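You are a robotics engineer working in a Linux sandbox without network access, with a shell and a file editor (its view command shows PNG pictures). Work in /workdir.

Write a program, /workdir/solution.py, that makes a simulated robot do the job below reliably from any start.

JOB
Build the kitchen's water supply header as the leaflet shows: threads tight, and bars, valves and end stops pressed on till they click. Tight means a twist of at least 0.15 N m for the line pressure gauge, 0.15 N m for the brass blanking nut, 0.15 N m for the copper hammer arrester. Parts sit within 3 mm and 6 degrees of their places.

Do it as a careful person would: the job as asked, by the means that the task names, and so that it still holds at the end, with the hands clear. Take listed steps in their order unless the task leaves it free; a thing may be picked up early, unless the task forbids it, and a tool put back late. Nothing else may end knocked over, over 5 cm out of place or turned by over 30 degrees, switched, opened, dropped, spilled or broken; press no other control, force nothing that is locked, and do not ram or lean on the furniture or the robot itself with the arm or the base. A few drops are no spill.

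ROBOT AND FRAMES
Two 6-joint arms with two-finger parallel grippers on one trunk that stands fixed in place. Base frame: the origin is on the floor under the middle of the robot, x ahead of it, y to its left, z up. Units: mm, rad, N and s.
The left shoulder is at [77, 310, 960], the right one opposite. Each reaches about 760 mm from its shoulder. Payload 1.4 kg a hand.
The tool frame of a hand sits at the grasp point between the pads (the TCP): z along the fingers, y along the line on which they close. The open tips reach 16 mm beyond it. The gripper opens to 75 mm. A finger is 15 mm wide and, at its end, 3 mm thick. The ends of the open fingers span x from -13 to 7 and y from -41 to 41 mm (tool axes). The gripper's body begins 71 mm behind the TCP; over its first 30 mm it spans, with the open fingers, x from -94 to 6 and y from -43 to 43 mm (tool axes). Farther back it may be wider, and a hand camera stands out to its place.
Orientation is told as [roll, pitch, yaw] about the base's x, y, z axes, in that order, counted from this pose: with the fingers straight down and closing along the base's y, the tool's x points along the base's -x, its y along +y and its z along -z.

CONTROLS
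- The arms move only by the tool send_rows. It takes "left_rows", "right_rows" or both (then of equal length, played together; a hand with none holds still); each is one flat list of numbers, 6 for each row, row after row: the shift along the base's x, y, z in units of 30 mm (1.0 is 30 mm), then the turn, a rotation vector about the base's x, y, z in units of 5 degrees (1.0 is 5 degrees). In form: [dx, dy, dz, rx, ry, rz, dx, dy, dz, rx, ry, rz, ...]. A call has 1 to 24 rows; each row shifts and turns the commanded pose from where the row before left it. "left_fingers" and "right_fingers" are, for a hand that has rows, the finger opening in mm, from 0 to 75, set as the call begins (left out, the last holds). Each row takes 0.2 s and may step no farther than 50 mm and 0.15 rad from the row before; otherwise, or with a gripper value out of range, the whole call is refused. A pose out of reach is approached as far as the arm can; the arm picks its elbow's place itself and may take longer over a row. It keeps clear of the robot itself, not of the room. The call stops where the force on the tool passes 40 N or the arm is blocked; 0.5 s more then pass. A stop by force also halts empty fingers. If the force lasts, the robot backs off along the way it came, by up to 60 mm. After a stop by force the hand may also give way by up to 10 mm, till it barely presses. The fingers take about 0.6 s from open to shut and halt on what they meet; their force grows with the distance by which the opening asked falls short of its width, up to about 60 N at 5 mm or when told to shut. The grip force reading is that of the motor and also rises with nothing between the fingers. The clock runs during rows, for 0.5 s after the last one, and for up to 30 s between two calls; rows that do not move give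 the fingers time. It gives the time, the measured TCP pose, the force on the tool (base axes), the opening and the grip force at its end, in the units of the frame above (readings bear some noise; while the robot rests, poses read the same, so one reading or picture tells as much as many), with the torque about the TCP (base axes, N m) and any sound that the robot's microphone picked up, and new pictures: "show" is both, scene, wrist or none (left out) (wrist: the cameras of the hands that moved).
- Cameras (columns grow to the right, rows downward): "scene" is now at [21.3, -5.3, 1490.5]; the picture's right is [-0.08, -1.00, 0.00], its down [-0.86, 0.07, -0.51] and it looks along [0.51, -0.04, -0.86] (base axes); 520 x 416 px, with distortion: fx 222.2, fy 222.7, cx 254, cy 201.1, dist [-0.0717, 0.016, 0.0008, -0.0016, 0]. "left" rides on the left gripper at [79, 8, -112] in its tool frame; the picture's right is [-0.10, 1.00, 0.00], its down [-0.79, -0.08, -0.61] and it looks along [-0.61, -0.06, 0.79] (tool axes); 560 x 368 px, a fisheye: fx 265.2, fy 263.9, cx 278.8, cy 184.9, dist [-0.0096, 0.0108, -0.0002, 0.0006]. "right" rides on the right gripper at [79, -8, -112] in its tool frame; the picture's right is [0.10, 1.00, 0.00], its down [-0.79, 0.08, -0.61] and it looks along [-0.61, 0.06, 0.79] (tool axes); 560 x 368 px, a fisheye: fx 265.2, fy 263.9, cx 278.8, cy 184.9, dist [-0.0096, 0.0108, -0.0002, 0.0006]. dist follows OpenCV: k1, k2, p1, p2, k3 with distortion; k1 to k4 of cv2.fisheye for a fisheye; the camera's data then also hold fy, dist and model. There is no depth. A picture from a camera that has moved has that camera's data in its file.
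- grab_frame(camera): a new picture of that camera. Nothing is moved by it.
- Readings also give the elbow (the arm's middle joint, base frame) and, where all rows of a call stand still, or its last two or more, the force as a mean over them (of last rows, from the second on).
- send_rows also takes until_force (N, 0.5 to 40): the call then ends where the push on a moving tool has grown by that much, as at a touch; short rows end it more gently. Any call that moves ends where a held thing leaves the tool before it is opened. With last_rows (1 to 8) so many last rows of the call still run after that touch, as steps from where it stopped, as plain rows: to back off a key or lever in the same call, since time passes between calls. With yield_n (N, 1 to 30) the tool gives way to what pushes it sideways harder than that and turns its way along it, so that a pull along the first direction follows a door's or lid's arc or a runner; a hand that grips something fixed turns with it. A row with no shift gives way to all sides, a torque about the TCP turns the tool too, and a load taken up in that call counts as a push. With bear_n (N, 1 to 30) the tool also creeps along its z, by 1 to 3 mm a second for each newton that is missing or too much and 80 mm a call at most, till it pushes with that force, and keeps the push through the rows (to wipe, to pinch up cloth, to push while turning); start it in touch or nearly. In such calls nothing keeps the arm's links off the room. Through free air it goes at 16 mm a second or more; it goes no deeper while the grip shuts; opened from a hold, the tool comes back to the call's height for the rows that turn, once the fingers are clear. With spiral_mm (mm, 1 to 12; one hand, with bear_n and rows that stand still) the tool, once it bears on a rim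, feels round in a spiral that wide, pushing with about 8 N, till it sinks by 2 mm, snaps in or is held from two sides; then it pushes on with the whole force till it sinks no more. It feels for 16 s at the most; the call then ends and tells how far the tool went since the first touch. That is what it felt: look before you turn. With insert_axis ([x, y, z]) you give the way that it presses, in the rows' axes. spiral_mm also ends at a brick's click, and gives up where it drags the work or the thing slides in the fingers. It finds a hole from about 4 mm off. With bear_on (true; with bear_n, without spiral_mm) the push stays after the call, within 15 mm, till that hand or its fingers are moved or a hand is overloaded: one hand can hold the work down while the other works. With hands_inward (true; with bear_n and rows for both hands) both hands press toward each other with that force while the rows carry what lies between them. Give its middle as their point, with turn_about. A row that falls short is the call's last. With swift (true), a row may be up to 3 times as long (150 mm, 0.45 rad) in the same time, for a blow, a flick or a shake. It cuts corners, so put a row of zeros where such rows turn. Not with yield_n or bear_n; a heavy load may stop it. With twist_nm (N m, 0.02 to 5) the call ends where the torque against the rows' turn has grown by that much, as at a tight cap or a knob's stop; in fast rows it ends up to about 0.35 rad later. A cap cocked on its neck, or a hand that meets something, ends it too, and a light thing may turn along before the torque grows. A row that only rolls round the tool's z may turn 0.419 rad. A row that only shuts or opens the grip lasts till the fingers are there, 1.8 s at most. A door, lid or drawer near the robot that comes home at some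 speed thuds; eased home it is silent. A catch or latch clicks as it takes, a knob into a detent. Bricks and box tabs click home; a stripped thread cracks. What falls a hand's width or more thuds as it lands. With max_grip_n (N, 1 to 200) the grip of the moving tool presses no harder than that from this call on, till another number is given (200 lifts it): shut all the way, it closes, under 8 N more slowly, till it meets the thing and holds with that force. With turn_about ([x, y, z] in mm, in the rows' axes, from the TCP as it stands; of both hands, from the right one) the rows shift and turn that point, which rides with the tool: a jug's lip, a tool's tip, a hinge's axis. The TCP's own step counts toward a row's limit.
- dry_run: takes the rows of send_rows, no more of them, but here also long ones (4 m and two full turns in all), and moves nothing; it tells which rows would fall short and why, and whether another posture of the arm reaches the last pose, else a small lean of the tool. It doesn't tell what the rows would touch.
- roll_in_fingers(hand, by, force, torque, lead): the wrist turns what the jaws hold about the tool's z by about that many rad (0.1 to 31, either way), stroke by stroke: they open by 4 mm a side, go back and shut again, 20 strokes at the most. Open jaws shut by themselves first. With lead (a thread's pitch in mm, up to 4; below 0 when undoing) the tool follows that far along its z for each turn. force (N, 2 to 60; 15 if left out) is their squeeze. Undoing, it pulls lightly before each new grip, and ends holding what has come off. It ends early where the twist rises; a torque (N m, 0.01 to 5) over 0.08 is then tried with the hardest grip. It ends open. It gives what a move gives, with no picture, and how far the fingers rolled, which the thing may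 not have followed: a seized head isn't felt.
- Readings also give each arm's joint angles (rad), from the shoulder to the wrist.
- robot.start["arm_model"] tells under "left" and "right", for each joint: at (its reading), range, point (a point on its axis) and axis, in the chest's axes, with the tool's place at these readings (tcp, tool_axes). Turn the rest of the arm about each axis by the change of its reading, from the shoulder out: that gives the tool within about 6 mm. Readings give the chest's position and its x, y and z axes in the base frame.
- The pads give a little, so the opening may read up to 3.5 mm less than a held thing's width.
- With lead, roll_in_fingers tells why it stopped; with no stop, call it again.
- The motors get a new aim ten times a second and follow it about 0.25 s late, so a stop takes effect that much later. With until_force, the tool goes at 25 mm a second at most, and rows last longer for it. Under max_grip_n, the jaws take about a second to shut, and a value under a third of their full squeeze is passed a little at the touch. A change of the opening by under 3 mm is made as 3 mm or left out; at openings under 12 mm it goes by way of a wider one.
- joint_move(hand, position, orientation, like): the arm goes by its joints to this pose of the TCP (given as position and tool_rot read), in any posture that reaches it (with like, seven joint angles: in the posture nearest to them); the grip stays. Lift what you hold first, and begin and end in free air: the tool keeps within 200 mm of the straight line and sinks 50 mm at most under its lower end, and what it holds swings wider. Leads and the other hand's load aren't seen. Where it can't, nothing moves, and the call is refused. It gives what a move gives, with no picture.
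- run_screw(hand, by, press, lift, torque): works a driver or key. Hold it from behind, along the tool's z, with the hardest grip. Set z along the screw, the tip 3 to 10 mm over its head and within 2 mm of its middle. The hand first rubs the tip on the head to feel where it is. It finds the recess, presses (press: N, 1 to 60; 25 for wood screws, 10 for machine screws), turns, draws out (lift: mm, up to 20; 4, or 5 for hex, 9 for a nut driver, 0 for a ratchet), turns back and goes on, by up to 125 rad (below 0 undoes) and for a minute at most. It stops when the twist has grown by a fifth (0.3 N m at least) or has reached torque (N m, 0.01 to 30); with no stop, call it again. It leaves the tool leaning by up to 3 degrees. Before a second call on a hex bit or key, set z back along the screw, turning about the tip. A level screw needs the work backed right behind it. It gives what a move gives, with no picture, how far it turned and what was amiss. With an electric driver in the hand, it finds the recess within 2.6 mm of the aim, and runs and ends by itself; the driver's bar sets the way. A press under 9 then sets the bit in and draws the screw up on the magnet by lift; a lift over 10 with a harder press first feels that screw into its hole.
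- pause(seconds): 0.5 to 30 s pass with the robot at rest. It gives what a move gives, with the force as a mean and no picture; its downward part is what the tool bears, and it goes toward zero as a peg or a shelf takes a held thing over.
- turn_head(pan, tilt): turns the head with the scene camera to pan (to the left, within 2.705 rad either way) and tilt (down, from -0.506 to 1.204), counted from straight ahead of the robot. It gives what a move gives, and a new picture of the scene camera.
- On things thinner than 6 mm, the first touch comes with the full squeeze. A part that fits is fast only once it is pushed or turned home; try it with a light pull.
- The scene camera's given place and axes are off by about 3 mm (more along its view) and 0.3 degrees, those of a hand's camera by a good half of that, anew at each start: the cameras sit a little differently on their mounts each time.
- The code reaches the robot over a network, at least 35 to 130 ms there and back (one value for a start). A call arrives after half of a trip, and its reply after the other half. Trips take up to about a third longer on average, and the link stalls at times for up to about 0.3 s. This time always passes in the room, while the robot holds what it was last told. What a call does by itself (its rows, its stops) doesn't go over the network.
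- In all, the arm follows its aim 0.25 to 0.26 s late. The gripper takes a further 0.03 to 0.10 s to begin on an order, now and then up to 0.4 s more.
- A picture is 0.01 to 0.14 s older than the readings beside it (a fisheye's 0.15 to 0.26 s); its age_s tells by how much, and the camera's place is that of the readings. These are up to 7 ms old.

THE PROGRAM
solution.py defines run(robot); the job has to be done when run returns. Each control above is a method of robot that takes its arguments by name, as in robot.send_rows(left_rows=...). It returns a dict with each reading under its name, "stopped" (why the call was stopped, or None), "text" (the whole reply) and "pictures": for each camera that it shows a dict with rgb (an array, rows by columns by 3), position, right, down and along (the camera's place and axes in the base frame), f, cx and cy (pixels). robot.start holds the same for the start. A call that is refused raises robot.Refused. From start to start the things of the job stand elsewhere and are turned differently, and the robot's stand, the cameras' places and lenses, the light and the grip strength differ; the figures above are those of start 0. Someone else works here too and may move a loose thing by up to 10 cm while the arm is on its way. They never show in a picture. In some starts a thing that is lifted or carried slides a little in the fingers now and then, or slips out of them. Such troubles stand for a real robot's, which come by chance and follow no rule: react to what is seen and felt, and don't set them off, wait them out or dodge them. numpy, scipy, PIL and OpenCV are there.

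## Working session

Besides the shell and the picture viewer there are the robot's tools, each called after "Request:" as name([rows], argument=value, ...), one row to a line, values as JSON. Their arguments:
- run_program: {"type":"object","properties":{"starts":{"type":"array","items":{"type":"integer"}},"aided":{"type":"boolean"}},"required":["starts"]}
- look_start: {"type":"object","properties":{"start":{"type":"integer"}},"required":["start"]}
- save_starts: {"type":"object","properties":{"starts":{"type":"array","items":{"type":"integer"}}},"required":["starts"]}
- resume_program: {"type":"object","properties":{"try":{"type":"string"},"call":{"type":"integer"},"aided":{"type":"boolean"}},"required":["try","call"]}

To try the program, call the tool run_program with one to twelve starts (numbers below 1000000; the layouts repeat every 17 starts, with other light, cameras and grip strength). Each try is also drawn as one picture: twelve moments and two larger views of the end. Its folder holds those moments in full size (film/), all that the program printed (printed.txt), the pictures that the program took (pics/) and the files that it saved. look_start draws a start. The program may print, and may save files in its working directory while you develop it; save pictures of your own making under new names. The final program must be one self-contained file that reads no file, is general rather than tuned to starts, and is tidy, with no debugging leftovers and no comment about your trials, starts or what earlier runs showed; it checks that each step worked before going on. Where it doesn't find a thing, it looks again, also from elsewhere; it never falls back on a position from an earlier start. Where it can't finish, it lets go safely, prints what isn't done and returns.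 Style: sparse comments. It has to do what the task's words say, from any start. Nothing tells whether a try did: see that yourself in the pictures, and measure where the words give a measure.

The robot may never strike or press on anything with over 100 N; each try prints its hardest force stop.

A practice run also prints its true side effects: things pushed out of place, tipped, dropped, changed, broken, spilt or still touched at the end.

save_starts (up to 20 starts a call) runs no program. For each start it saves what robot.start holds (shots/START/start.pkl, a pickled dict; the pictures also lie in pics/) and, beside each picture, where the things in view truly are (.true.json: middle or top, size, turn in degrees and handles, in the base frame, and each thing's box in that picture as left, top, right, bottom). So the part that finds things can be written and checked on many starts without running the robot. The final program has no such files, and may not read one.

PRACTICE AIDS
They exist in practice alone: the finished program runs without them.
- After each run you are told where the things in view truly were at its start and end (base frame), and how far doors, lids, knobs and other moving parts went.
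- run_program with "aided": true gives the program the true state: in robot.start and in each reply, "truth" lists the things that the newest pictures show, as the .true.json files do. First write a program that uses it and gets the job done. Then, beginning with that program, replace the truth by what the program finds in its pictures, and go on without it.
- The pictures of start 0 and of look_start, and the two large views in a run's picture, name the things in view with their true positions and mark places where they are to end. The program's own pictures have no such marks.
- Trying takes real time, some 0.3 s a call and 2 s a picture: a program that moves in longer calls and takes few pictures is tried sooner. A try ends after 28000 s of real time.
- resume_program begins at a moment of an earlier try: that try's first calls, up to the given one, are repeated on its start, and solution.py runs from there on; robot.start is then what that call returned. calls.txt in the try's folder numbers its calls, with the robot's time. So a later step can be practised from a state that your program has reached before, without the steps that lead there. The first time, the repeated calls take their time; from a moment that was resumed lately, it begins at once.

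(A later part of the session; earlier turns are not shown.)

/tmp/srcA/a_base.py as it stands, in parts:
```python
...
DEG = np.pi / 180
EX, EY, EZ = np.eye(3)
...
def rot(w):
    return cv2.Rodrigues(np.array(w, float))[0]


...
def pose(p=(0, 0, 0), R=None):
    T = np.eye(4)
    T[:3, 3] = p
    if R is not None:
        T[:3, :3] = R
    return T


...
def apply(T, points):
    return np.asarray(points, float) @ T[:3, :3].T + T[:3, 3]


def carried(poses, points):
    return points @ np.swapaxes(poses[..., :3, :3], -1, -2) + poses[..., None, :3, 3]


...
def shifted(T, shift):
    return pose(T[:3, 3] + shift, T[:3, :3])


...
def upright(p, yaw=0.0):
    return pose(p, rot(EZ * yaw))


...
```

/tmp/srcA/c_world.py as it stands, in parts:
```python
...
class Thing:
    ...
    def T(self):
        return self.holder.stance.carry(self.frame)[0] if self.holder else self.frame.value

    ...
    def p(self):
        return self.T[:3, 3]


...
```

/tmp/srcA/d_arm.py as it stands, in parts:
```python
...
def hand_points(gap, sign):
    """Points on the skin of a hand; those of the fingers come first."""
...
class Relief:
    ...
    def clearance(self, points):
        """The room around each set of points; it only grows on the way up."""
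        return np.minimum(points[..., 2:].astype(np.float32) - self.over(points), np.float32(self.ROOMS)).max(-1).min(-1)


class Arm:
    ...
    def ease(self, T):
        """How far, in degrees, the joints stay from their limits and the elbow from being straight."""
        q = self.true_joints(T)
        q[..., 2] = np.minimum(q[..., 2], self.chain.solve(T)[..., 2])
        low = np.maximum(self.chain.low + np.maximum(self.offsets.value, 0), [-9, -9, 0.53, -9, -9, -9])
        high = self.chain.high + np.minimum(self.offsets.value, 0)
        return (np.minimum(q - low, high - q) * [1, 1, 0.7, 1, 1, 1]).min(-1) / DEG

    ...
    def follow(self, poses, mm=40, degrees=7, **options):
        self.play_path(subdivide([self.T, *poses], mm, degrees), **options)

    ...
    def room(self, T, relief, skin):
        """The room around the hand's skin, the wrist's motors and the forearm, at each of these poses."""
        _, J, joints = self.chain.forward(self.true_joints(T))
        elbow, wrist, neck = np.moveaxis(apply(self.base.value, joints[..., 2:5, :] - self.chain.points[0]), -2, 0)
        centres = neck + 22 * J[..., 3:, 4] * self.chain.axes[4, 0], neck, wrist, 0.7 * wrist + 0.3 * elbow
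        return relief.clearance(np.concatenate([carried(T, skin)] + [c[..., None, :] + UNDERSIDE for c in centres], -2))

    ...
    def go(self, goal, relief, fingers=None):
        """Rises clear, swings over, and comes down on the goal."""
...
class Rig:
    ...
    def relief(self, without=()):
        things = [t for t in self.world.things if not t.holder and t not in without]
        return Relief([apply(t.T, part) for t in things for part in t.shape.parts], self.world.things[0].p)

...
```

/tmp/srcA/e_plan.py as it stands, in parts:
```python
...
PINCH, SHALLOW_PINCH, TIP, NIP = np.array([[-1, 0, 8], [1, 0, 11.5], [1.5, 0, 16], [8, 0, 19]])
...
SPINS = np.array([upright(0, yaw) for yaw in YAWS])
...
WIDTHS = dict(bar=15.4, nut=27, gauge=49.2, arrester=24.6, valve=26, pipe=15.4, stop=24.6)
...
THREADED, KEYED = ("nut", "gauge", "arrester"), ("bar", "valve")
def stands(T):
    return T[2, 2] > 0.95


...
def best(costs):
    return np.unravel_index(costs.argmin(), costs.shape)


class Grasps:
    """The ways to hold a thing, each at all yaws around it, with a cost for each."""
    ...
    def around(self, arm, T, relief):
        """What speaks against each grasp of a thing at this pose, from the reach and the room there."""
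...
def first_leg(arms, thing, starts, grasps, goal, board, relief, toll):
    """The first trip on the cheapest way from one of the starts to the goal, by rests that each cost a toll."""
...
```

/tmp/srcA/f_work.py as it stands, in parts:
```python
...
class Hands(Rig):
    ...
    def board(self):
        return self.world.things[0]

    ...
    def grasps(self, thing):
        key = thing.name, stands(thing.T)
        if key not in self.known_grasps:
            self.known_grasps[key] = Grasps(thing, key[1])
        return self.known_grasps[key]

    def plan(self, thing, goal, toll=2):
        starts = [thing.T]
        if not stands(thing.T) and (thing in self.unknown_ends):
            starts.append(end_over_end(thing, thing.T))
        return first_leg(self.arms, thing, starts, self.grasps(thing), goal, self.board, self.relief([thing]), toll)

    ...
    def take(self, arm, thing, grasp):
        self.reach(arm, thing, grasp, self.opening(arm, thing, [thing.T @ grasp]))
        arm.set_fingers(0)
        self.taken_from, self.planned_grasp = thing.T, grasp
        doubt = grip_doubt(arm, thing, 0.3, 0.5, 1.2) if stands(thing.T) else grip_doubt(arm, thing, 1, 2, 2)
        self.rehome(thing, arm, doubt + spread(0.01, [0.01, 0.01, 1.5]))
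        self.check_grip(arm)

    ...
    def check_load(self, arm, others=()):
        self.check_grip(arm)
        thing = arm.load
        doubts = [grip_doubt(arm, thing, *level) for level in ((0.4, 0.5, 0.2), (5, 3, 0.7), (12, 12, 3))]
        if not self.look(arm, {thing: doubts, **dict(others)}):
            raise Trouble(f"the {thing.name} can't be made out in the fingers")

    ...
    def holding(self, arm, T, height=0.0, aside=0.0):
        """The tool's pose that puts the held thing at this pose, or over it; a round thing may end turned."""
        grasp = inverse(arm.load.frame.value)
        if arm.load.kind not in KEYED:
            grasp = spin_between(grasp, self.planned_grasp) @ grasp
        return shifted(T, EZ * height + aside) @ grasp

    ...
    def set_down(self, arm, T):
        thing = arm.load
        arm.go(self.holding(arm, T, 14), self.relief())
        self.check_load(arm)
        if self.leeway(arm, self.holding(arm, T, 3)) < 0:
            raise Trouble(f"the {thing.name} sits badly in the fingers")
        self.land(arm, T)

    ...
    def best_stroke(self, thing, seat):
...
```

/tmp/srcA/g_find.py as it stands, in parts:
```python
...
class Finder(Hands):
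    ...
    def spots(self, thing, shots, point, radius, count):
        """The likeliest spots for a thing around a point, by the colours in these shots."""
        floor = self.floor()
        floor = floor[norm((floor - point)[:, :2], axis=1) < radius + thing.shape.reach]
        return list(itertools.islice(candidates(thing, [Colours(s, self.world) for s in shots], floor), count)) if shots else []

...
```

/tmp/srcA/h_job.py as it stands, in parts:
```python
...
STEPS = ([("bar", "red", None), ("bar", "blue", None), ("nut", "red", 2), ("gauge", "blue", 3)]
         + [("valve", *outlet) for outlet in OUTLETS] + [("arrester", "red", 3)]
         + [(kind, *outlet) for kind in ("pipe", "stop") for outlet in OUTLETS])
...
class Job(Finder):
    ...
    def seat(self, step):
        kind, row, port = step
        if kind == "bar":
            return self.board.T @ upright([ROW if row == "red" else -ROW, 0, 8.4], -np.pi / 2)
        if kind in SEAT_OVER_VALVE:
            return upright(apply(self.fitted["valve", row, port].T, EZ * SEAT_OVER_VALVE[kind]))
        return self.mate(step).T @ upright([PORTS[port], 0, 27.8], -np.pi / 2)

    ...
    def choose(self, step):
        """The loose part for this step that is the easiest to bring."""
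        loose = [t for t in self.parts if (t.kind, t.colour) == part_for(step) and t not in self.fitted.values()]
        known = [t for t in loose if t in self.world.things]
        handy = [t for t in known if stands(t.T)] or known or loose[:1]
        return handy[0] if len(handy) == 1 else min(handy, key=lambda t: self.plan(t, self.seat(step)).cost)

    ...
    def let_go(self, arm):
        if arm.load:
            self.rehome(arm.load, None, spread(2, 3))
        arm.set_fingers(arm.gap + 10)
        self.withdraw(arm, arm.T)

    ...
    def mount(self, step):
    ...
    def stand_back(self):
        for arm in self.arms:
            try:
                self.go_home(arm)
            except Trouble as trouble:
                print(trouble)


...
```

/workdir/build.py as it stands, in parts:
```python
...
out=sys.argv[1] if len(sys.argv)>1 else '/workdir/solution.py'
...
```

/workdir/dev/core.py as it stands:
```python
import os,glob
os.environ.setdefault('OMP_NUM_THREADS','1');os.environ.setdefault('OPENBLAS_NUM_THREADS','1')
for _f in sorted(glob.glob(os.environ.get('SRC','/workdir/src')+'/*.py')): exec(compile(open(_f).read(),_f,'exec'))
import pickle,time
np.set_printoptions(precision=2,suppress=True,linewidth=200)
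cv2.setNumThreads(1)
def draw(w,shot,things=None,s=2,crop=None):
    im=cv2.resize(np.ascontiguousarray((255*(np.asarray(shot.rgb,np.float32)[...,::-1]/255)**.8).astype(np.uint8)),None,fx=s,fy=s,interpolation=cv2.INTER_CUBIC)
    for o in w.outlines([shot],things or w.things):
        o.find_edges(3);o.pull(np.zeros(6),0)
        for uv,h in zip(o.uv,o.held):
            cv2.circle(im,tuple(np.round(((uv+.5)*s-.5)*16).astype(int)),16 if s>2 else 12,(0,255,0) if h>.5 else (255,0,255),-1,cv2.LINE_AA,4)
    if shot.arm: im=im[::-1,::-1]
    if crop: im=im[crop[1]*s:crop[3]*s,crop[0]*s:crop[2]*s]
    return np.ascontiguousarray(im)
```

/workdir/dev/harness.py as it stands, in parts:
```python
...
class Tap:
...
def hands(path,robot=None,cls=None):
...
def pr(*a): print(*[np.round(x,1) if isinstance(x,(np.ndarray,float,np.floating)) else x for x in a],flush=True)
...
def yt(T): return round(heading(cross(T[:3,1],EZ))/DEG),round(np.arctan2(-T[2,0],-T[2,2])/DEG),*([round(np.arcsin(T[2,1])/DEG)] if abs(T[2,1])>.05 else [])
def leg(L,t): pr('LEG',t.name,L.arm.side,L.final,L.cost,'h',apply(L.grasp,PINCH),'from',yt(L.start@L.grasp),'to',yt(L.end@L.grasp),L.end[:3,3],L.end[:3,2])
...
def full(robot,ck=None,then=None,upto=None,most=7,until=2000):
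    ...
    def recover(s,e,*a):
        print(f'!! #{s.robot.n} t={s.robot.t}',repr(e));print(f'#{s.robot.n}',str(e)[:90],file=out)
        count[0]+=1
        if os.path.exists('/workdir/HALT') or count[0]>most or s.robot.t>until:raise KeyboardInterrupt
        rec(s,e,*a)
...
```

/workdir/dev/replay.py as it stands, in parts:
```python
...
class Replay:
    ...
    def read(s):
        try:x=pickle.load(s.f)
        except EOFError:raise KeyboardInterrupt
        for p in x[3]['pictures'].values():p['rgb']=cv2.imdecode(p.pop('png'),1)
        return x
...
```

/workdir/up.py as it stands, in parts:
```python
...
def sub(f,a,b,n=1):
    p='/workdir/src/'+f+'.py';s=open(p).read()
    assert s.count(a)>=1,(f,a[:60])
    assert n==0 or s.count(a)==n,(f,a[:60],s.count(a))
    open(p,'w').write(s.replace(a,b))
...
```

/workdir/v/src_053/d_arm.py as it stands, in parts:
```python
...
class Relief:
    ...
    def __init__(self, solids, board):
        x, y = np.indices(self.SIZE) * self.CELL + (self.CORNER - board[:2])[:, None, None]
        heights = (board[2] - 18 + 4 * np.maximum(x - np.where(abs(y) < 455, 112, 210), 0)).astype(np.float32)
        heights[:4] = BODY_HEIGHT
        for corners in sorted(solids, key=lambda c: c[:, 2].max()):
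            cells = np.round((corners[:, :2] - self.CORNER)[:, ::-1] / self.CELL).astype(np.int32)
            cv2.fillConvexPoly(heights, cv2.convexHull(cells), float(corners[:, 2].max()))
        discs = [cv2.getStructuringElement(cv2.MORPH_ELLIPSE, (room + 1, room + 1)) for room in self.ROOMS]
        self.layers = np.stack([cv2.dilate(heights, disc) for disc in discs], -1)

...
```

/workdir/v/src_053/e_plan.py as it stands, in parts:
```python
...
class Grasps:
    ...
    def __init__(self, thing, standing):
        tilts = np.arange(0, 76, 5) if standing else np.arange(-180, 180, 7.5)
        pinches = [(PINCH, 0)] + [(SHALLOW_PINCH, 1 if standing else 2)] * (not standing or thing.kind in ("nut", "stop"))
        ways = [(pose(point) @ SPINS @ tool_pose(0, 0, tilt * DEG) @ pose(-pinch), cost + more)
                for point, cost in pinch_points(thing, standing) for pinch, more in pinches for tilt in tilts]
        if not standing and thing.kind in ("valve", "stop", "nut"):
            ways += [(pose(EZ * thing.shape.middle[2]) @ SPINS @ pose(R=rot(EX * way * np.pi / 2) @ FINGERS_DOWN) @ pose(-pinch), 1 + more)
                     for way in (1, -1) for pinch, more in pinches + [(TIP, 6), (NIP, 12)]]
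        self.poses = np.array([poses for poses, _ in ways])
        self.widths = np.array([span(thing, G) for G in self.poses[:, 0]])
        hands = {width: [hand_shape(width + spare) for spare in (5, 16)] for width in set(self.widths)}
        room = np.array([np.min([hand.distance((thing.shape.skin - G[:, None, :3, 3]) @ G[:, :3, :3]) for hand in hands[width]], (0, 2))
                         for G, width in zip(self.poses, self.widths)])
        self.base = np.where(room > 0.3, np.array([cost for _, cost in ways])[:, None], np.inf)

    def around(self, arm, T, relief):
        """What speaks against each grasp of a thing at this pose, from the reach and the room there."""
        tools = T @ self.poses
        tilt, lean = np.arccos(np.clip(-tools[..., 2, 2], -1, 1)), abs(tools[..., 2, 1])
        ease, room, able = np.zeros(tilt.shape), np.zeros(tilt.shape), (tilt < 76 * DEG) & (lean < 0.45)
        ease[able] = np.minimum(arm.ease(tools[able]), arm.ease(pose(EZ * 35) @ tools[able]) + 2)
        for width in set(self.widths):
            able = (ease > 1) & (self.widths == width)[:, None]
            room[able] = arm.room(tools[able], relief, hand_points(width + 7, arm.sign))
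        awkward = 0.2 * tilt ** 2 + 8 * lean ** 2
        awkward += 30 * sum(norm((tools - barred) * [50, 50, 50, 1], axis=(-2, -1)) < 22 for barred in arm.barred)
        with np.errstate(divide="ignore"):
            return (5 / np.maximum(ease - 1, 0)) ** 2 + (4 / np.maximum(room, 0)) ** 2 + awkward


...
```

View /workdir/v/a.png

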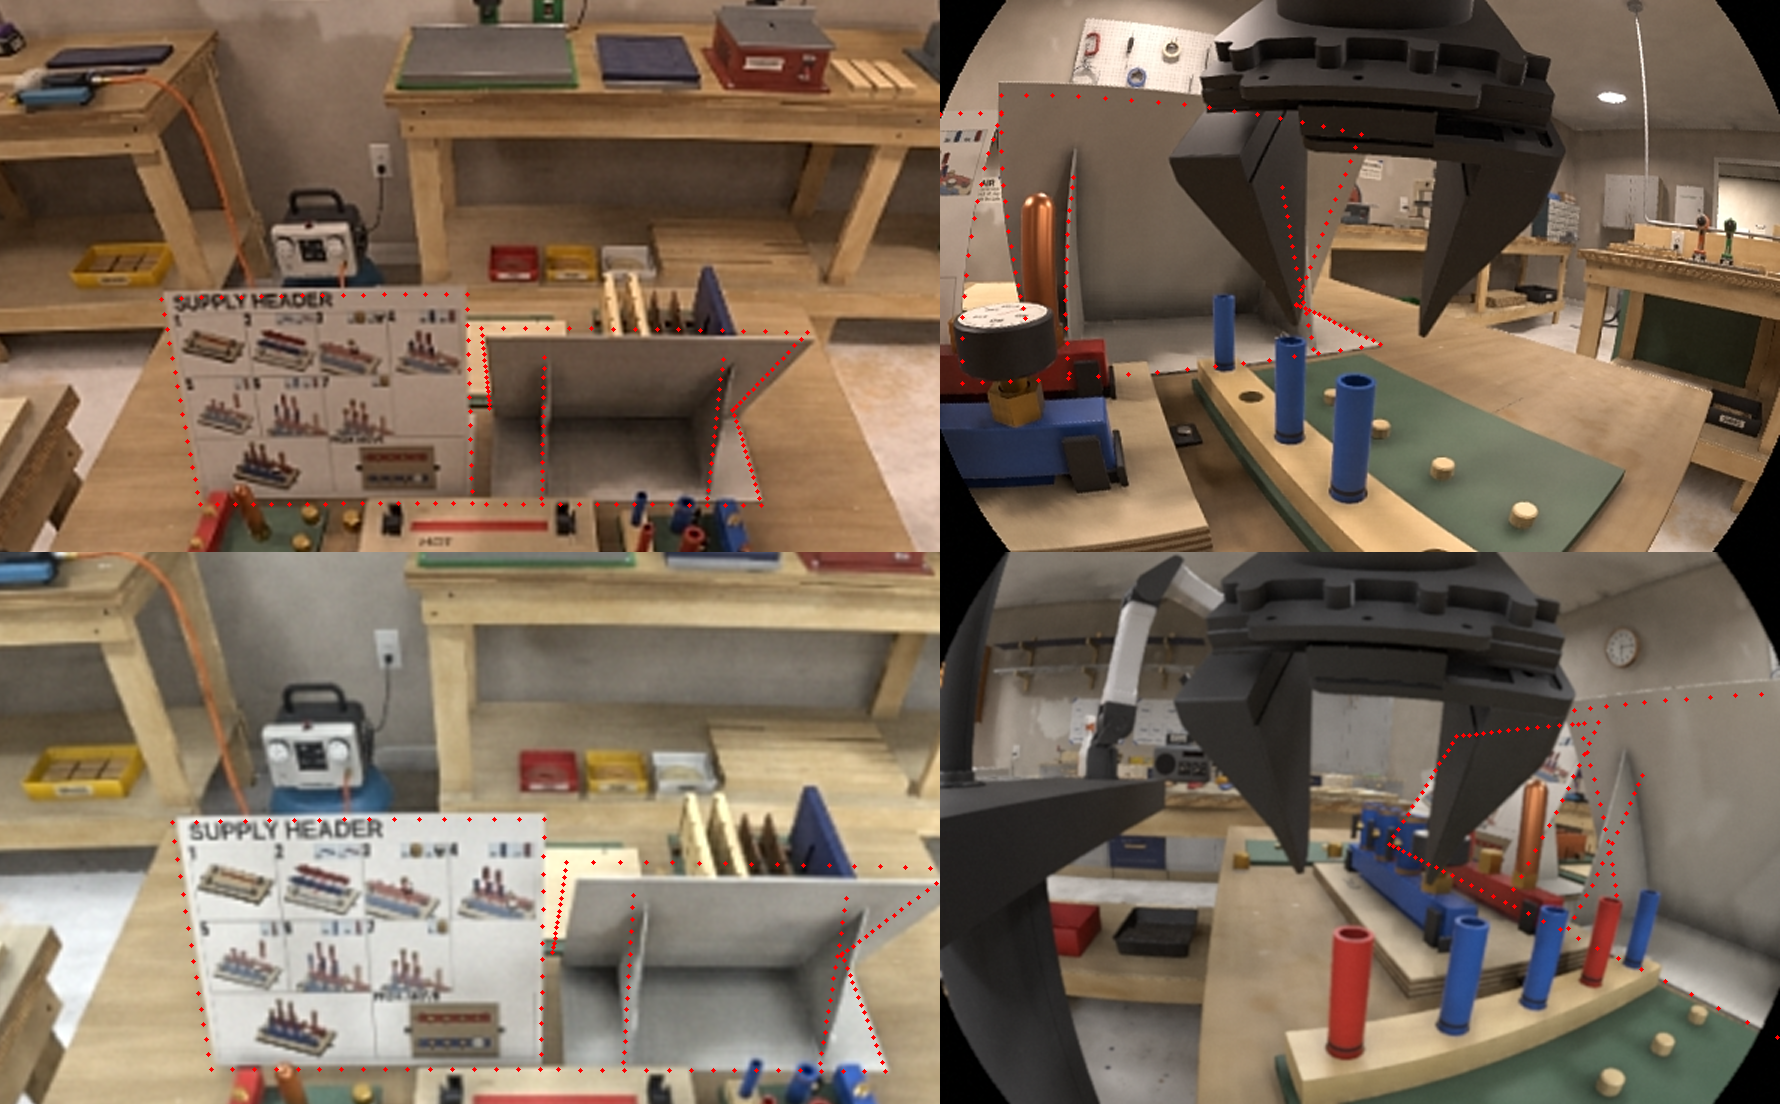

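```bash
cd /workdir && cat up.py && cat > /tmp/e1.py <<'EOF'
from up import *
sub('d_arm',"""        heights = (board[2] - 18 + 4 * np.maximum(x - np.where(abs(y) < 455, 112, 210), 0)).astype(np.float32)
""","""        behind = np.maximum(x - np.where(abs(y) < 455, 112, 210), 0)
        # The leaflet leans back on the left. The stand on the right faces away, and has a flat foot between its ribs.
        rise = np.select([behind > 50, y > 0, abs(y + 224) < 113], [4 * behind, 1.7 * behind, np.minimum(behind, 2)], 3 * behind)
        heights = (board[2] - 18 + rise).astype(np.float32)
""")
EOF
PYTHONPATH=. python3 /tmp/e1.py; cd dev; cat > t89.py <<'EOF'
from harness import *
for run in ('050_start235','050_start217','050_start227','050_start225','050_start226','044_start187'):
  for ck in ['stock']+['%02d'%i for i in range(19)]:
    job=hands(f'{run}/ck_{ck}.pkl');step=STEPS[len(job.fitted)]
    t=job.choose(step)
    if t not in job.world.things:continue
    L=job.plan(t,job.seat(step));s=''
    if t.kind in THREADED:
        v=t.frame.value;t.frame.value=shifted(job.seat(step),EZ*8);a,g,ang=job.best_stroke(t,job.seat(step));s=(a.side,yt(g),round(ang/DEG));t.frame.value=v
    print(run[-3:],step,L.arm.side,L.final,round(apply(L.grasp,PINCH)[2]),yt(L.start@L.grasp),yt(L.end@L.grasp),s,flush=True)
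EOF
SRC=/workdir/v/src_053 python3 t89.py > /tmp/p0.txt & python3 t89.py > /tmp/p1.txt; wait; wc -l /tmp/p0.txt /tmp/p1.txt; diff /tmp/p0.txt /tmp/p1.txt | grep '^[<>]' | sort -k2,5 -s
```

```text
import re
def sub(f,a,b,n=1):
    p='/workdir/src/'+f+'.py';s=open(p).read()
    assert s.count(a)>=1,(f,a[:60])
    assert n==0 or s.count(a)==n,(f,a[:60],s.count(a))
    open(p,'w').write(s.replace(a,b))
def between(f,a,b,new):
    """replace from a (inclusive) up to b (exclusive)"""
    p='/workdir/src/'+f+'.py';s=open(p).read()
    assert s.count(a)==1,(f,a,s.count(a))
    i=s.index(a);j=s.index(b,i+1) if b else len(s)
    open(p,'w').write(s[:i]+new+s[j:])
  120 /tmp/p0.txt
  120 /tmp/p1.txt
  240 total
< 226 ('stop', 'blue', 0) left True 20 (1, 30) (-20, 30) 
> 226 ('stop', 'blue', 0) left True 20 (1, 25) (-20, 25) 
```

```bash
cd /workdir/dev && cat > t90.py <<'EOF'
from harness import *
for ck in ('050_start235','050_start217'):
  job=hands(ck+'/ck_13.pkl');step=STEPS[len(job.fitted)]
  t=[t for t in job.parts if t.kind=='pipe' and t not in job.fitted.values()][0]
  tr=[o for o in job.world.things if o.kind=='tray' and o.p[1]<0][0]
  pr(ck,job.board.p,[(np.round(apply(tr.T,p).min(0)-job.board.p),np.round(apply(tr.T,p).max(0)-job.board.p)) for p in tr.shape.parts[:2]])
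  for x,y,yaw,dz in ((107,-290,90,0),(107,-270,90,0),(120,-280,90,2),(125,-280,45,2),(135,-250,90,2)):
    t.frame.value=upright(job.board.p+[x,y,-17.3+dz],yaw*DEG)@pose(EZ*WIDTHS[t.kind]/2,rot(EY*np.pi/2))@pose(-EZ*t.shape.middle[2])
    G=job.grasps(t);rel=job.relief([t]);a=job.right
    tools=t.T@G.poses
    tilt, lean = np.arccos(np.clip(-tools[..., 2, 2], -1, 1)), abs(tools[..., 2, 1])
    able=(tilt<76*DEG)&(lean<.8)&np.isfinite(G.base)
    tl=tools[able];base=G.base[able];lean=lean[able]
    e=np.minimum(a.ease(tl),a.ease(pose(EZ*35)@tl)+2);H=hand_points(22.4,a.sign);room=a.room(tl,rel,H)
    for lim in (.45,.6,.8):
        ok=(e>1)&(lean<lim)
        if not ok.any():pr(x,y,yaw,lim,'no reach',e[lean<lim].max());continue
        i=np.flatnonzero(ok)[room[ok].argmax()]
        P=carried(tl[i],H);c=np.array([rel.clearance(p[None]) for p in P]);k=c.argmin()
        pr(x,y,yaw,lim,'room',room[i],'ease',e[i],yt(tl[i]),'limit pt',H[k],P[k]-job.board.p,c[k])
EOF
python3 t90.py
```

```text
050_start235 [586.1  52.4 757.2] [(array([-205., -393.,  -18.]), array([  80., -205.,   -9.])), (array([-200., -252.,   -9.]), array([  71., -210.,   10.]))]
107 -290 90 0.4 no reach -11.6
107 -290 90 0.6 room -2.6 ease 15.2 (-90, 0, 30) limit pt [  7.  -14.2  16. ] [  97.  -314.5  -20.6] -2.6
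107 -290 90 0.8 room -2.6 ease 15.2 (-90, 0, 30) limit pt [  7.  -14.2  16. ] [  97.  -314.5  -20.6] -2.6
107 -270 90 0.4 no reach -11.6
107 -270 90 0.6 room -2.6 ease 15.3 (-90, 0, 30) limit pt [  7.  -14.2  16. ] [  97.  -294.5  -20.6] -2.6
107 -270 90 0.8 room -2.6 ease 15.3 (-90, 0, 30) limit pt [  7.  -14.2  16. ] [  97.  -294.5  -20.6] -2.6
120 -280 90 0.4 no reach -11.6
120 -280 90 0.6 room -0.6 ease 8.3 (-90, 0, 30) limit pt [  7.  -14.2  16. ] [ 110.  -304.5  -18.6] -0.6
120 -280 90 0.8 room -0.6 ease 8.3 (-90, 0, 30) limit pt [  7.  -14.2  16. ] [ 110.  -304.5  -18.6] -0.6
125 -280 45 0.4 room 1.1 ease 7.5 (45, 45) limit pt [  7.  -14.2  16. ] [ 112.7 -312.4  -15. ] 1.1
125 -280 45 0.6 room 1.1 ease 7.5 (45, 45) limit pt [  7.  -14.2  16. ] [ 112.7 -312.4  -15. ] 1.1
125 -280 45 0.8 room 1.1 ease 7.5 (45, 45) limit pt [  7.  -14.2  16. ] [ 112.7 -312.4  -15. ] 1.1
135 -250 90 0.4 no reach -11.6
135 -250 90 0.6 no reach -5.6
135 -250 90 0.8 room -4.2 ease 18.4 (-90, 0, 40) limit pt [  7.  -14.2  16. ] [ 127.  -274.5  -20.2] -4.2
050_start217 [540.3  47.  757.2] [(array([-198., -399.,  -18.]), array([  83., -217.,   -9.])), (array([-193., -257.,   -9.]), array([  77., -222.,   10.]))]
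107 -290 90 0.4 room -0.7 ease 15.6 (90, 0, -20) limit pt [ 7.  14.2 16. ] [  95.2 -326.5  -18.7] -0.7
107 -290 90 0.6 room -0.7 ease 15.6 (90, 0, -20) limit pt [ 7.  14.2 16. ] [  95.2 -326.5  -18.7] -0.7
107 -290 90 0.8 room -0.7 ease 15.6 (90, 0, -20) limit pt [ 7.  14.2 16. ] [  95.2 -326.5  -18.7] -0.7
107 -270 90 0.4 room -0.7 ease 17.9 (-90, 0, 20) limit pt [  7.  -14.2  16. ] [  95.2 -294.5  -18.7] -0.7
107 -270 90 0.6 room -0.7 ease 17.9 (-90, 0, 20) limit pt [  7.  -14.2  16. ] [  95.2 -294.5  -18.7] -0.7
107 -270 90 0.8 room -0.7 ease 17.9 (-90, 0, 20) limit pt [  7.  -14.2  16. ] [  95.2 -294.5  -18.7] -0.7
120 -280 90 0.4 room 0.6 ease 7.7 (90, 0, -20) limit pt [ 7.  11.2 16. ] [ 111.  -316.5  -15.7] 0.6
120 -280 90 0.6 room 0.6 ease 7.7 (90, 0, -20) limit pt [ 7.  11.2 16. ] [ 111.  -316.5  -15.7] 0.6
120 -280 90 0.8 room 0.6 ease 7.7 (90, 0, -20) limit pt [ 7.  11.2 16. ] [ 111.  -316.5  -15.7] 0.6
125 -280 45 0.4 room 1.5 ease 19.5 (45, 38) limit pt [  7.  -14.2  16. ] [ 112.  -313.   -14.8] 1.5
125 -280 45 0.6 room 1.5 ease 19.5 (45, 38) limit pt [  7.  -14.2  16. ] [ 112.  -313.   -14.8] 1.5
125 -280 45 0.8 room 1.5 ease 19.5 (45, 38) limit pt [  7.  -14.2  16. ] [ 112.  -313.   -14.8] 1.5
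135 -250 90 0.4 room -42.6 ease 1.4 (90, 23, -20) limit pt [ 7.  14.2 16. ] [ 123.9 -284.3  -18.5] -2.5
135 -250 90 0.6 room -2.6 ease 22.7 (-90, 0, 30) limit pt [  7.  -14.2  16. ] [ 125.  -274.5  -18.6] -2.6
135 -250 90 0.8 room -2.6 ease 22.7 (-90, 0, 30) limit pt [  7.  -14.2  16. ] [ 125.  -274.5  -18.6] -2.6
```

```bash
cd /workdir && cat > /tmp/e2.py <<'EOF'
from up import *
sub('e_plan',"""        ways = [(pose(point) @ SPINS""","""        pinches += [(TIP, 14)] * (not standing and thing.kind == "pipe")
        ways = [(pose(point) @ SPINS""")
sub('e_plan',"(lean < 0.45)","(lean < 0.6)")
sub('e_plan',"awkward = 0.2 * tilt ** 2 + 8 * lean ** 2\n","awkward = 0.2 * tilt ** 2 + 8 * lean ** 2 + 14 * (lean > 0.45)\n")
EOF
PYTHONPATH=. python3 /tmp/e2.py; cd dev; python3 t87.py > /tmp/oC.txt & python3 t89.py > /tmp/p1.txt; wait; cat /tmp/oC.txt; diff /tmp/p0.txt /tmp/p1.txt | grep '^[<>]' | sort -k2,5 -s; grep checkpoint ../runs/050_start235/log.txt | awk '{printf "%s@%s ",$3,$6}'; echo; grep checkpoint ../runs/050_start217/log.txt | awk '{printf "%s@%s ",$3,$6}'
```

```text
235 stop take/rake/no [12  0  2] | 235 pipe take/rake/no [13  1  0] | 235 valve take/rake/no [10  4  0] | 
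217 stop take/rake/no [13  0  1] | 217 pipe take/rake/no [14  0  0] | 217 valve take/rake/no [12  2  0] | 
227 stop take/rake/no [12  0  2] | 227 pipe take/rake/no [14  0  0] | 227 valve take/rake/no [7 7 0] | 
< 226 ('stop', 'blue', 0) left True 20 (1, 30) (-20, 30) 
> 226 ('stop', 'blue', 0) left True 20 (1, 25) (-20, 25) 
stock@67 00@93 01@121 02@337 03@454 04@487 05@594 06@614 07@635 08@670 09@819 10@841 11@859 12@878 13@896 14@915 15@938 16@958 17@978 18@1000 19@1021 
stock@54 00@78 01@104 02@273 03@389 04@411 05@445 06@468 07@492 08@516 09@651 10@704 11@723 12@740 13@757 14@777 15@797 16@822 17@842 18@862 19@880 
```

```bash
cd /workdir && cat >> dev/harness.py <<'EOF'
def planting(spots):
    """Lays a part at a given spot before some steps, to practise getting it back."""
    def then(job):
        for i,step in enumerate(STEPS):
            if step in job.fitted:continue
            if i in spots:
                x,y,yaw=spots[i];t=job.choose(step)
                T=upright(job.board.p+[x,y,-17.3],yaw*DEG)@pose(EZ*WIDTHS[t.kind]/2,rot(EY*np.pi/2))@pose(-EZ*t.shape.middle[2],rot(EZ*np.pi/2))
                try:
                    for _ in range(3):
                        L=first_leg(job.arms,t,[t.T],Grasps(t,False),T,job.board,job.relief([t]),2);leg(L,t)
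                        if L.cost==np.inf:
                            T=shifted(T,EZ*8);continue
                        job.take(L.arm,t,L.grasp);a=L.arm
                        if not L.final:job.set_down(a,L.end);continue
                        a.go(job.holding(a,L.end,14),job.relief());job.check_load(a)
                        a.follow([job.holding(a,L.end,2)],mm=4,free=True,rest=1);job.let_go(a);break
                except Trouble as e:job.recover(e)
                pr('PLANTED',job.robot.n,t.name,t.p-job.board.p)
                if t in job.world.things:job.world.things.remove(t)
                ch=Job.choose;Job.choose=lambda s,step,t=t:t
                try:job.mount(step)
                finally:Job.choose=ch
            else:job.mount(step)
            job.trace('save',step)
        job.stand_back()
    return then
EOF
cat > solution.py <<'EOF'
import sys; sys.path.insert(0,'/workdir/dev')
from harness import *
def run(robot): full(robot,'050_start235/ck_12.pkl',planting({13:(107,-290,90),14:(107,-285,-90),15:(108,205,99),17:(108,215,-90)}),most=18,until=2900)
EOF
```

```text
(no output)
```

Request:
resume_program(try="050_start235", call=878)

```text
start 235: the program ran to its end; ended at 2104 s after 273 calls; force stops 0; side effects: none; picture: runs/055_start235/film.png
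truly, at the start (base frame, mm): red test pipe middle [412.0, -184.0, 787.0], turned -88.0 degrees; red test pipe middle [580.0, -179.0, 787.0], turned -88.0 degrees; blue test pipe middle [468.0, -183.0, 787.0], turned -88.0 degrees; blue test pipe middle [636.0, -177.0, 787.0], turned -88.0 degrees; blue test pipe middle [524.0, -181.0, 787.0], turned -88.0 degrees; red header bar middle [546.0, 444.0, 773.0], turned -2.0 degrees; red push-fit valve middle [369.0, -259.0, 755.0], turned -165.0 degrees; brass end stop middle [377.0, 310.0, 752.0], turned 84.0 degrees; red push-fit valve middle [582.0, -251.0, 779.0], turned 2.0 degrees; brass end stop middle [599.0, 300.0, 763.0], turned -92.0 degrees; blue header bar middle [528.0, -319.0, 773.0], turned 2.0 degrees; blue push-fit valve middle [470.0, -255.0, 779.0], turned 2.0 degrees; brass end stop middle [487.0, 304.0, 763.0], turned -92.0 degrees; blue push-fit valve middle [638.0, -249.0, 779.0], turned 2.0 degrees; brass end stop middle [655.0, 298.0, 763.0], turned -92.0 degrees; blue push-fit valve middle [526.0, -253.0, 779.0], turned 2.0 degrees
truly, at the end (base frame, mm): red test pipe middle [638.0, 80.0, 868.0], turned -71.0 degrees; red test pipe middle [638.0, 140.0, 868.0], turned -56.0 degrees; blue test pipe middle [538.0, 79.0, 868.0], turned -13.0 degrees; blue test pipe middle [538.0, 140.0, 868.0], turned 98.0 degrees; blue test pipe middle [538.0, 20.0, 868.0], turned -118.0 degrees; red header bar middle [638.0, 61.0, 789.0], turned -90.0 degrees; red push-fit valve middle [632.0, 140.0, 823.0], turned -90.0 degrees; brass end stop middle [538.0, 140.0, 900.0], turned -165.0 degrees; red push-fit valve middle [632.0, 80.0, 823.0], turned -89.0 degrees; brass end stop middle [638.0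, 80.0, 900.0], turned -101.0 degrees; blue header bar middle [538.0, 61.0, 789.0], turned -90.0 degrees; blue push-fit valve middle [532.0, 20.0, 823.0], turned -90.0 degrees; brass end stop middle [638.0, 140.0, 900.0], turned -158.0 degrees; blue push-fit valve middle [532.0, 140.0, 823.0], turned -89.0 degrees; brass end stop middle [538.0, 20.0, 900.0], turned -118.0 degrees; blue push-fit valve middle [532.0, 80.0, 823.0], turned -90.0 degrees
#935 the blue pipe had to be raked to another spot
#941 the blue pipe can't be taken where it was seen
#955 the blue pipe had to be raked to another spot
#972 the blue pipe had to be raked to another spot
#990 the blue pipe had to be raked to another spot
DONE 20 of 20 t 2103.8 cpu 169 real 557 MB 360
```

```bash
cd /workdir && grep -vE 'press|lower|heard|bearings|check ' runs/055_start235/log.txt | cut -c1-210 | head -120
```

```text
LEG blue pipe left True inf h [0. 0. 7.] from (8, 180) to (135, 135, 90) [ 693.1 -275.1  747.6] [0. 1. 0.]
LEG blue pipe left True inf h [0. 0. 7.] from (8, 180) to (135, 135, 90) [ 693.1 -275.1  755.6] [0. 1. 0.]
LEG blue pipe left True inf h [0. 0. 7.] from (8, 180) to (135, 135, 90) [ 693.1 -275.1  763.6] [0. 1. 0.]
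PLANTED 878 blue pipe [ -64.3 -230.9   -8.2]
  #883 t=1559.0 examine blue pipe [ 522.2 -180.3  749.5] [0. 0. 1.] 1 76 65 0 False
LEG blue pipe right True 0.3 h [ 0.  0. 52.] from (59, 38) to (30, 40) [535.7  22.5 829.9] [0. 0. 1.]
  #886 look blue pipe q [68] [ 522.  -179.   749.1] [-0.3  0.1  8.9]
  #891 look blue pipe q [64] [535.   23.  860.4] [ -0.5  -0.3 -19.6] inhand [-0.3 -1.2 51.6] (50, 40)
  #895 look blue pipe q [65] [536.7  22.8 851.6] [ -0.4   0.1 -18.8] inhand [-0.4 -1.3 51.6] (49, 41)
  #898 look blue pipe q [64] [537.3  23.6 862.7] [  0.2   0.  -18.7] inhand [-0.4 -1.3 51.6] (49, 40)
  #902 look blue pipe q [65] [534.5  21.7 841.5] [ -0.3   0.6 -19.2] inhand [-0.5 -1.4 51.7] (49, 40)
  #908 look blue pipe q [69] [535.8  22.1 830.2] [ -0.   -0.4 -20. ]
== checkpoint 13 at call 908 t=1595.4 cpu 26
LEG blue pipe right True 3574.3 h [-5.4 -4.6 72.5] from (51, 75) to (-90, -15, 30) [ 693.1 -195.   747.6] [ 0. -1.  0.]
  #910 look blue pipe q [78] [ 634.9 -174.5  749.3] [-0.2  0.2 10.8]
  #917 look blue pipe q [81] [ 683.7 -193.4  760.2] [ 64.3  74.8 -74.3] inhand [-4.3 -4.  72.9] (37, 75)
PLANTED 920 blue pipe [ 109.5 -247.8   -5.2]
  #924 t=1631.7 examine blue pipe [ 683.  -195.6  747.6] [-0. -1.  0.] 1 77 83 0 False
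LEG blue pipe left True inf h [0. 0. 7.] from (-90, 91, -6) to (0, -180) [536.  142.4 830.5] [0. 0. 1.]
  #924 t=1631.7 rake blue pipe right 9.8 [  -0. -115.    0.] [ 674.6 -177.5  765.8] [ 0.6  0.  -0.8] [0. 1. 0.]
  #926 look blue pipe q [78] [ 683.1 -195.5  747.4] [ 63.3  78.  -77.5]
!! #935 t=1665.4 Lost('the blue pipe had to be raked to another spot')
the blue pipe had to be raked to another spot
  #941 t=1672.3 examine blue pipe [ 685.  -293.2  751.9] [ 0.1 -1.  -0.1] 1 81 94 0 False
LEG blue pipe left True inf h [0. 0. 7.] from (-89, 90, -8) to (0, -180) [535.9 142.4 830.5] [0. 0. 1.]
!! #941 t=1672.3 Lost("the blue pipe can't be taken where it was seen")
the blue pipe can't be taken where it was seen
  #947 t=1698.8 examine blue pipe [ 689.4 -293.4  747.4] [ 0. -1. -0.] 1 78 88 0 False
LEG blue pipe left True inf h [0. 0. 7.] from (3, -1, -90) to (0, -180) [535.9 142.4 830.5] [0. 0. 1.]
  #947 t=1698.8 rake blue pipe right 8.5 [ 0. 25.  0.] [ 679.9 -386.7  762.5] [ 0.7  0.  -0.7] [0. 1. 0.]
  #949 look blue pipe q [79] [ 689.4 -293.5  747. ] [  -2.4  126.8 -125.7]
!! #955 t=1726.0 Lost('the blue pipe had to be raked to another spot')
the blue pipe had to be raked to another spot
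  #961 t=1733.5 examine blue pipe [ 691.6 -268.2  747. ] [-0. -1.  0.] 1 78 84 0 False
LEG blue pipe right False 74.9 h [ 4.  -6.9  9.5] from (-91, 0, 30) to (-30, 0) [384.5 -48.7 747. ] [ 0.9 -0.5  0. ]
  #961 t=1733.5 rake blue pipe right 18.5 [ -35.5 -109.4    0. ] [ 697.9 -248.3  762.5] [ 0.7 -0.3 -0.6] [ 0.2  1.  -0.2]
  #963 look blue pipe q [77] [ 690.5 -268.   747.2] [  -0.7 -127.3  127.2]
!! #972 t=1767.0 Lost('the blue pipe had to be raked to another spot')
the blue pipe had to be raked to another spot
  #978 t=1774.7 examine blue pipe [ 654.7 -453.8  738.5] [-0.   1.   0.2] 1 2 -49 0 False
  #982 t=1781.1 examine blue pipe [ 674.  -270.1  747.3] [ 0. -1. -0.] 1 74 57 0 False
LEG blue pipe left True inf h [0. 0. 7.] from (24, -24, -90) to (0, -180) [535.9 142.4 830.5] [0. 0. 1.]
  #982 t=1781.1 rake blue pipe right 11.6 [ -0. -25.   0.] [ 666.2 -252.1  764.4] [ 0.6  0.  -0.8] [0. 1. 0.]
  #984 look blue pipe q [71] [ 677.1 -270.6  745.6] [   6.3  124.7 -126.3]
!! #990 t=1808.8 Lost('the blue pipe had to be raked to another spot')
the blue pipe had to be raked to another spot
  #996 t=1815.5 examine blue pipe [ 675.4 -296.2  746.7] [-0. -1.  0.] 1 75 65 0 False
LEG blue pipe right False 32.0 h [ 2.7 -7.5 65.5] from (90, 0, -25) to (-30, 0) [449.5 -86.2 747. ] [-0.9  0.5  0. ]
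  #999 look blue pipe q [73] [ 675.7 -295.9  746.2] [   5.5  124.3 -125.8]
  #1005 look blue pipe q [61] [450.9 -86.7 763.8] [-69.7 -58.9  31.7] inhand [ 1.3 -4.8 64.5] (-70, -90)
  #1011 look blue pipe q [75] [449.8 -87.  747. ] [-70.  -58.5  31. ]
LEG blue pipe right True 5.4 h [ 1.  -2.7 70.8] from (150, -15) to (20, 75) [535.9 142.4 830.5] [0. 0. 1.]
  #1014 look blue pipe q [82] [450.1 -87.1 747.2] [-70.5 -59.   30.8]
  #1020 look blue pipe q [72] [537.8 144.6 863.8] [  0.1  -0.3 -90.2] inhand [ 1.1 -1.8 69.8] (110, 75)
  #1026 look blue pipe q [72] [534.5 142.1 841.5] [ -0.8   0.5 -89.7] inhand [ 1.1 -1.9 69.8] (110, 75)
  #1032 look blue pipe q [74] [535.8 142.8 829.9] [ -0.1   0.1 -90. ]
== checkpoint 14 at call 1032 t=1897.0 cpu 139
LEG stop left True inf h [ 0.  0. 13.] from (0, 180) to (144, 135, 90) [696.  244.7 752.3] [-0.2  1.   0. ]
LEG stop left True inf h [ 0.  0. 13.] from (0, 180) to (144, 135, 90) [696.  244.7 760.3] [-0.2  1.   0. ]
LEG stop left True inf h [ 0.  0. 13.] from (0, 180) to (144, 135, 90) [696.  244.7 768.3] [-0.2  1.   0. ]
PLANTED 1032 stop [ 11.  250.7  -8. ]
  #1037 t=1917.7 examine stop [596.8 303.4 749.2] [ 0. -0.  1.] 1 71 57 18 False
LEG stop left True 1.3 h [ 0.  0. 20.] from (-30, 50) to (-40, 50) [635.1  83.1 887.1] [0. 0. 1.]
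  #1039 look stop q [61] [596.7 303.4 749.4] [0.1 0.1 0.4]
  #1044 look stop q [58] [634.1  84.4 924.8] [-0.6  0.3 -9.3] inhand [-1.4  0.5 18.5] (-31, 50)
  #1044 look red pipe q [62] [635.5  83.1 829.8] [  0.1  -0.3 -10. ]
  #1050 look stop q [60] [632.   84.7 896.7] [ 0.2  1.  -9.2] inhand [-1.5  0.4 18.5] (-31, 49)
  #1056 look stop q [70] [635.6  83.4 887.1] [  0.5  -0.2 -10. ]
  #1056 look red pipe q [52, 52] [635.2  83.2 830.1] [ -0.    0.6 -10. ]
== checkpoint 15 at call 1056 t=1944.7 cpu 150
LEG stop left True 1.2 h [ 0.  0. 20.] from (57, 45) to (-10, 45) [636.1 142.5 887. ] [0. 0. 1.]
  #1058 look stop q [73] [484.5 306.8 749.4] [-0.1  0.1 -2.6]
  #1063 look stop q [58] [634.9 144.3 923.6] [ -0.8   0.6 -70.2] inhand [ 0.  -0.2 19.7] (60, 45)
  #1063 look red pipe q [62] [636.1 142.4 829.8] [  0.3  -0.1 -70. ]
  #1067 look stop q [64] [631.7 143.5 888.4] [  0.9  -0.6 -64.2] inhand [-0.2 -0.4 19.7] (54, 42)
  #1074 look stop q [75] [635.8 142.6 887. ] [  0.1  -0.1 -70. ]
  #1074 look red pipe q [45, 46] [636.  142.6 829.9] [ -0.3  -0.2 -70. ]
== checkpoint 16 at call 1074 t=1972.8 cpu 152
LEG stop left True inf h [ 0.  0. 13.] from (-3, 180) to (-45, 135, 90) [694.  280.5 752.3] [ 0. -1.  0.]
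LEG stop left True inf h [ 0.  0. 13.] from (-3, 180) to (-45, 135, 90) [694.  280.5 760.3] [ 0. -1.  0.]
LEG stop left True inf h [ 0.  0. 13.] from (-3, 180) to (-45, 135, 90) [694.  280.5 768.3] [ 0. -1.  0.]
PLANTED 1074 stop [-45.1 252.5  -8. ]
  #1079 t=1992.6 examine stop [540.6 305.4 749.5] [-0. -0.  1.] 1 70 52 17 False
LEG stop left True 1.1 h [ 0.  0. 20.] from (-49, 29) to (-30, 30) [535.7  83.1 887. ] [0. 0. 1.]
  #1081 look stop q [72] [540.7 305.8 749.7] [  0.6  -0.2 -10.1]
  #1086 look stop q [67] [536.6  82.9 924.2] [0.2 0.1 9.3] inhand [-1.   0.5 17.9] (-39, 30)
  #1086 look blue pipe q [63] [535.7  82.9 830.4] [-0.  -0.3 10. ]
  #1090 look stop q [72] [530.9  85.9 893.2] [ 0.6  1.6 10.1] inhand [-1.   0.6 17.9] (-40, 30)
  #1097 look stop q [72] [535.7  82.7 887.1] [ 0.5  0.2 10. ]
  #1097 look blue pipe q [45, 46] [535.6  82.9 830.1] [ 0.5  0.6 10. ]
== checkpoint 17 at call 1097 t=2020.6 cpu 162
LEG stop left True 1.1 h [ 0.  0. 20.] from (-4, 35) to (-30, 35) [535.5  22.5 886.9] [0. 0. 1.]
  #1099 look stop q [72] [652.6 301.5 749.4] [-0.   0.2 -3.3]
  #1105 look stop q [72] [537.3  22.8 926.8] [  0.1  -0.2 -29.6] inhand [ 0.5 -0.2 19.4] (0, 35)
  #1105 look blue pipe q [62] [535.8  22.9 830.3] [ -0.3  -0.4 -30. ]
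  #1111 look stop q [70] [534.4  24.6 904.7] [  0.1   0.1 -29.1] inhand [ 0.5 -0.1 19.4] (-1, 35)
  #1114 look stop q [72] [535.5  23.  922.2] [  0.   -0.2 -29.4] inhand [ 0.4 -0.2 19.4] (-1, 35)
  #1114 look blue pipe q [65] [535.8  22.9 830.1] [ -0.3  -0.6 -30. ]
  #1119 look stop q [74] [530.7  26.6 892.9] [  0.4   1.5 -31.8] inhand [ 0.5 -0.1 19.4] (2, 35)
  #1127 look stop q [73] [535.   22.9 887.3] [ -0.8   0.4 -30. ]
  #1127 look blue pipe q [43, 43] [535.6  22.8 829.9] [ -0.9   0.4 -30. ]
== checkpoint 18 at call 1127 t=2060.7 cpu 164
LEG stop left True 3.3 h [ 0.   4.  19.5] from (-7, 22) to (90, -68) [536.  142.5 887.2] [0. 0. 1.]
  #1129 look stop q [69] [387.4 311.9 751.6] [ 64.6 -73.8 -74.7]
  #1135 look stop q [66] [535.6 142.6 922.9] [ 0.4 -0.  -0.3] inhand [ 0.   5.  20.4] (90, -67)
  #1135 look blue pipe q [61] [535.5 142.4 830.2] [-0.7 -0.1  0. ]
  #1141 look stop q [70] [534.  144.2 888.9] [ 2.3  0.6 -0.4] inhand [-0.   5.  20.4] (90, -68)
  #1150 look stop q [68] [535.6 143.5 886.9] [0.4 1.  0. ]
  #1150 look blue pipe q [0, 0] [536.  142.5 830.2] [-0. -0.  0.]
== checkpoint 19 at call 1150 t=2098.5 cpu 169
```

```bash
cd /workdir && python3 - <<'EOF'
s=open('dev/harness.py').read()
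s=s[:s.index('def planting')]+'''def planting(spots):
    """Lays a part at a given spot before some steps, to practise getting it back."""
    def lying(job,t,x,y,yaw):
        return upright(job.board.p+[x,y,-17.3],yaw*DEG)@pose(EZ*WIDTHS[t.kind]/2,rot(EY*np.pi/2))@pose(-EZ*t.shape.middle[2])
    def way(job,t,goals):
        G=Grasps(t,False) if not stands(t.T) else job.grasps(t);R=job.relief([t]);out=[]
        for a in job.arms:
            c0=G.base+G.around(a,t.T,R)
            for T in goals:
                c=c0+G.around(a,T,R);out.append((c.min(),a,G.poses[best(c)],T))
        return min(out,key=lambda o:o[0])
    def then(job):
        for i,step in enumerate(STEPS):
            if step in job.fitted:continue
            if i in spots:
                x,y,yaw=spots[i];t=job.choose(step);spins=SPINS[[8,28]] if t.kind=='valve' else SPINS[::2]
                try:
                    for k in range(3):
                        c,a,g,T=way(job,t,[lying(job,t,x,y,w)@S for w in(yaw,yaw+180) for S in spins])
                        pr('PLANT',c,a.side,yt(T@g))
                        if c<np.inf:
                            job.take(a,t,g);a.go(job.holding(a,T,14),job.relief());job.check_load(a)
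                            a.follow([job.holding(a,T,1)],mm=4,free=True,rest=1);job.let_go(a);break
                        c,a,g,T=way(job,t,[lying(job,t,-165,yy,w)@S for yy in(-60,60) for w in ((0,180,60,-60) if stands(t.T) else (90,-90)) for S in spins])
                        if c==np.inf:break
                        job.take(a,t,g);job.set_down(a,T)
                except Trouble as e:job.recover(e)
                pr('PLANTED',job.robot.n,t.name,apply(t.T,t.shape.middle)-job.board.p)
                if t in job.world.things:job.world.things.remove(t)
                ch=Job.choose;Job.choose=lambda s,step,t=t:t
                try:job.mount(step)
                finally:Job.choose=ch
            else:job.mount(step)
            job.trace('save',step)
            if i==max(spots):break
        job.stand_back()
    return then
'''
open('dev/harness.py','w').write(s)
EOF
cat > solution.py <<'EOF'
import sys; sys.path.insert(0,'/workdir/dev')
from harness import *
def run(robot): full(robot,'050_start235/ck_12.pkl',planting({15:(109,201,99),16:(110,215,90),17:(108,208,75)}),most=18,until=2900)
EOF
```

```text
(no output)
```

Request:
resume_program(try="050_start235", call=878)

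```text
start 235: the program ran to its end; ended at 1964 s after 247 calls; force stops 0; side effects: none; picture: runs/056_start235/film.png
truly, at the start (base frame, mm): red test pipe middle [412.0, -184.0, 787.0], turned -88.0 degrees; red test pipe middle [580.0, -179.0, 787.0], turned -88.0 degrees; blue test pipe middle [468.0, -183.0, 787.0], turned -88.0 degrees; blue test pipe middle [636.0, -177.0, 787.0], turned -88.0 degrees; blue test pipe middle [524.0, -181.0, 787.0], turned -88.0 degrees; red header bar middle [546.0, 444.0, 773.0], turned -2.0 degrees; red push-fit valve middle [369.0, -259.0, 755.0], turned -165.0 degrees; brass end stop middle [377.0, 310.0, 752.0], turned 84.0 degrees; red push-fit valve middle [582.0, -251.0, 779.0], turned 2.0 degrees; brass end stop middle [599.0, 300.0, 763.0], turned -92.0 degrees; blue header bar middle [528.0, -319.0, 773.0], turned 2.0 degrees; blue push-fit valve middle [470.0, -255.0, 779.0], turned 2.0 degrees; brass end stop middle [487.0, 304.0, 763.0], turned -92.0 degrees; blue push-fit valve middle [638.0, -249.0, 779.0], turned 2.0 degrees; brass end stop middle [655.0, 298.0, 763.0], turned -92.0 degrees; blue push-fit valve middle [526.0, -253.0, 779.0], turned 2.0 degrees
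truly, at the end (base frame, mm): red test pipe middle [638.0, 80.0, 868.0], turned -62.0 degrees; red test pipe middle [639.0, 140.0, 868.0], turned -57.0 degrees; blue test pipe middle [538.0, 80.0, 868.0], turned -11.0 degrees; blue test pipe middle [538.0, 140.0, 868.0], turned -89.0 degrees; blue test pipe middle [538.0, 20.0, 868.0], turned -47.0 degrees; red header bar middle [638.0, 61.0, 789.0], turned -90.0 degrees; red push-fit valve middle [632.0, 140.0, 823.0], turned -90.0 degrees; brass end stop middle [377.0, 310.0, 752.0], turned 84.0 degrees; red push-fit valve middle [632.0, 80.0, 823.0], turned -89.0 degrees; brass end stop middle [638.0, 80.0, 900.0], turned 17.0 degrees; blue header bar middle [538.0, 61.0, 789.0], turned -90.0 degrees; blue push-fit valve middle [532.0, 20.0, 823.0], turned -90.0 degrees; brass end stop middle [538.0, 80.0, 900.0], turned -174.0 degrees; blue push-fit valve middle [532.0, 140.0, 823.0], turned -89.0 degrees; brass end stop middle [655.0, 298.0, 763.0], turned -92.0 degrees; blue push-fit valve middle [532.0, 80.0, 823.0], turned -90.0 degrees
DONE 18 of 20 t 1963.9 cpu 42 real 375 MB 276
```

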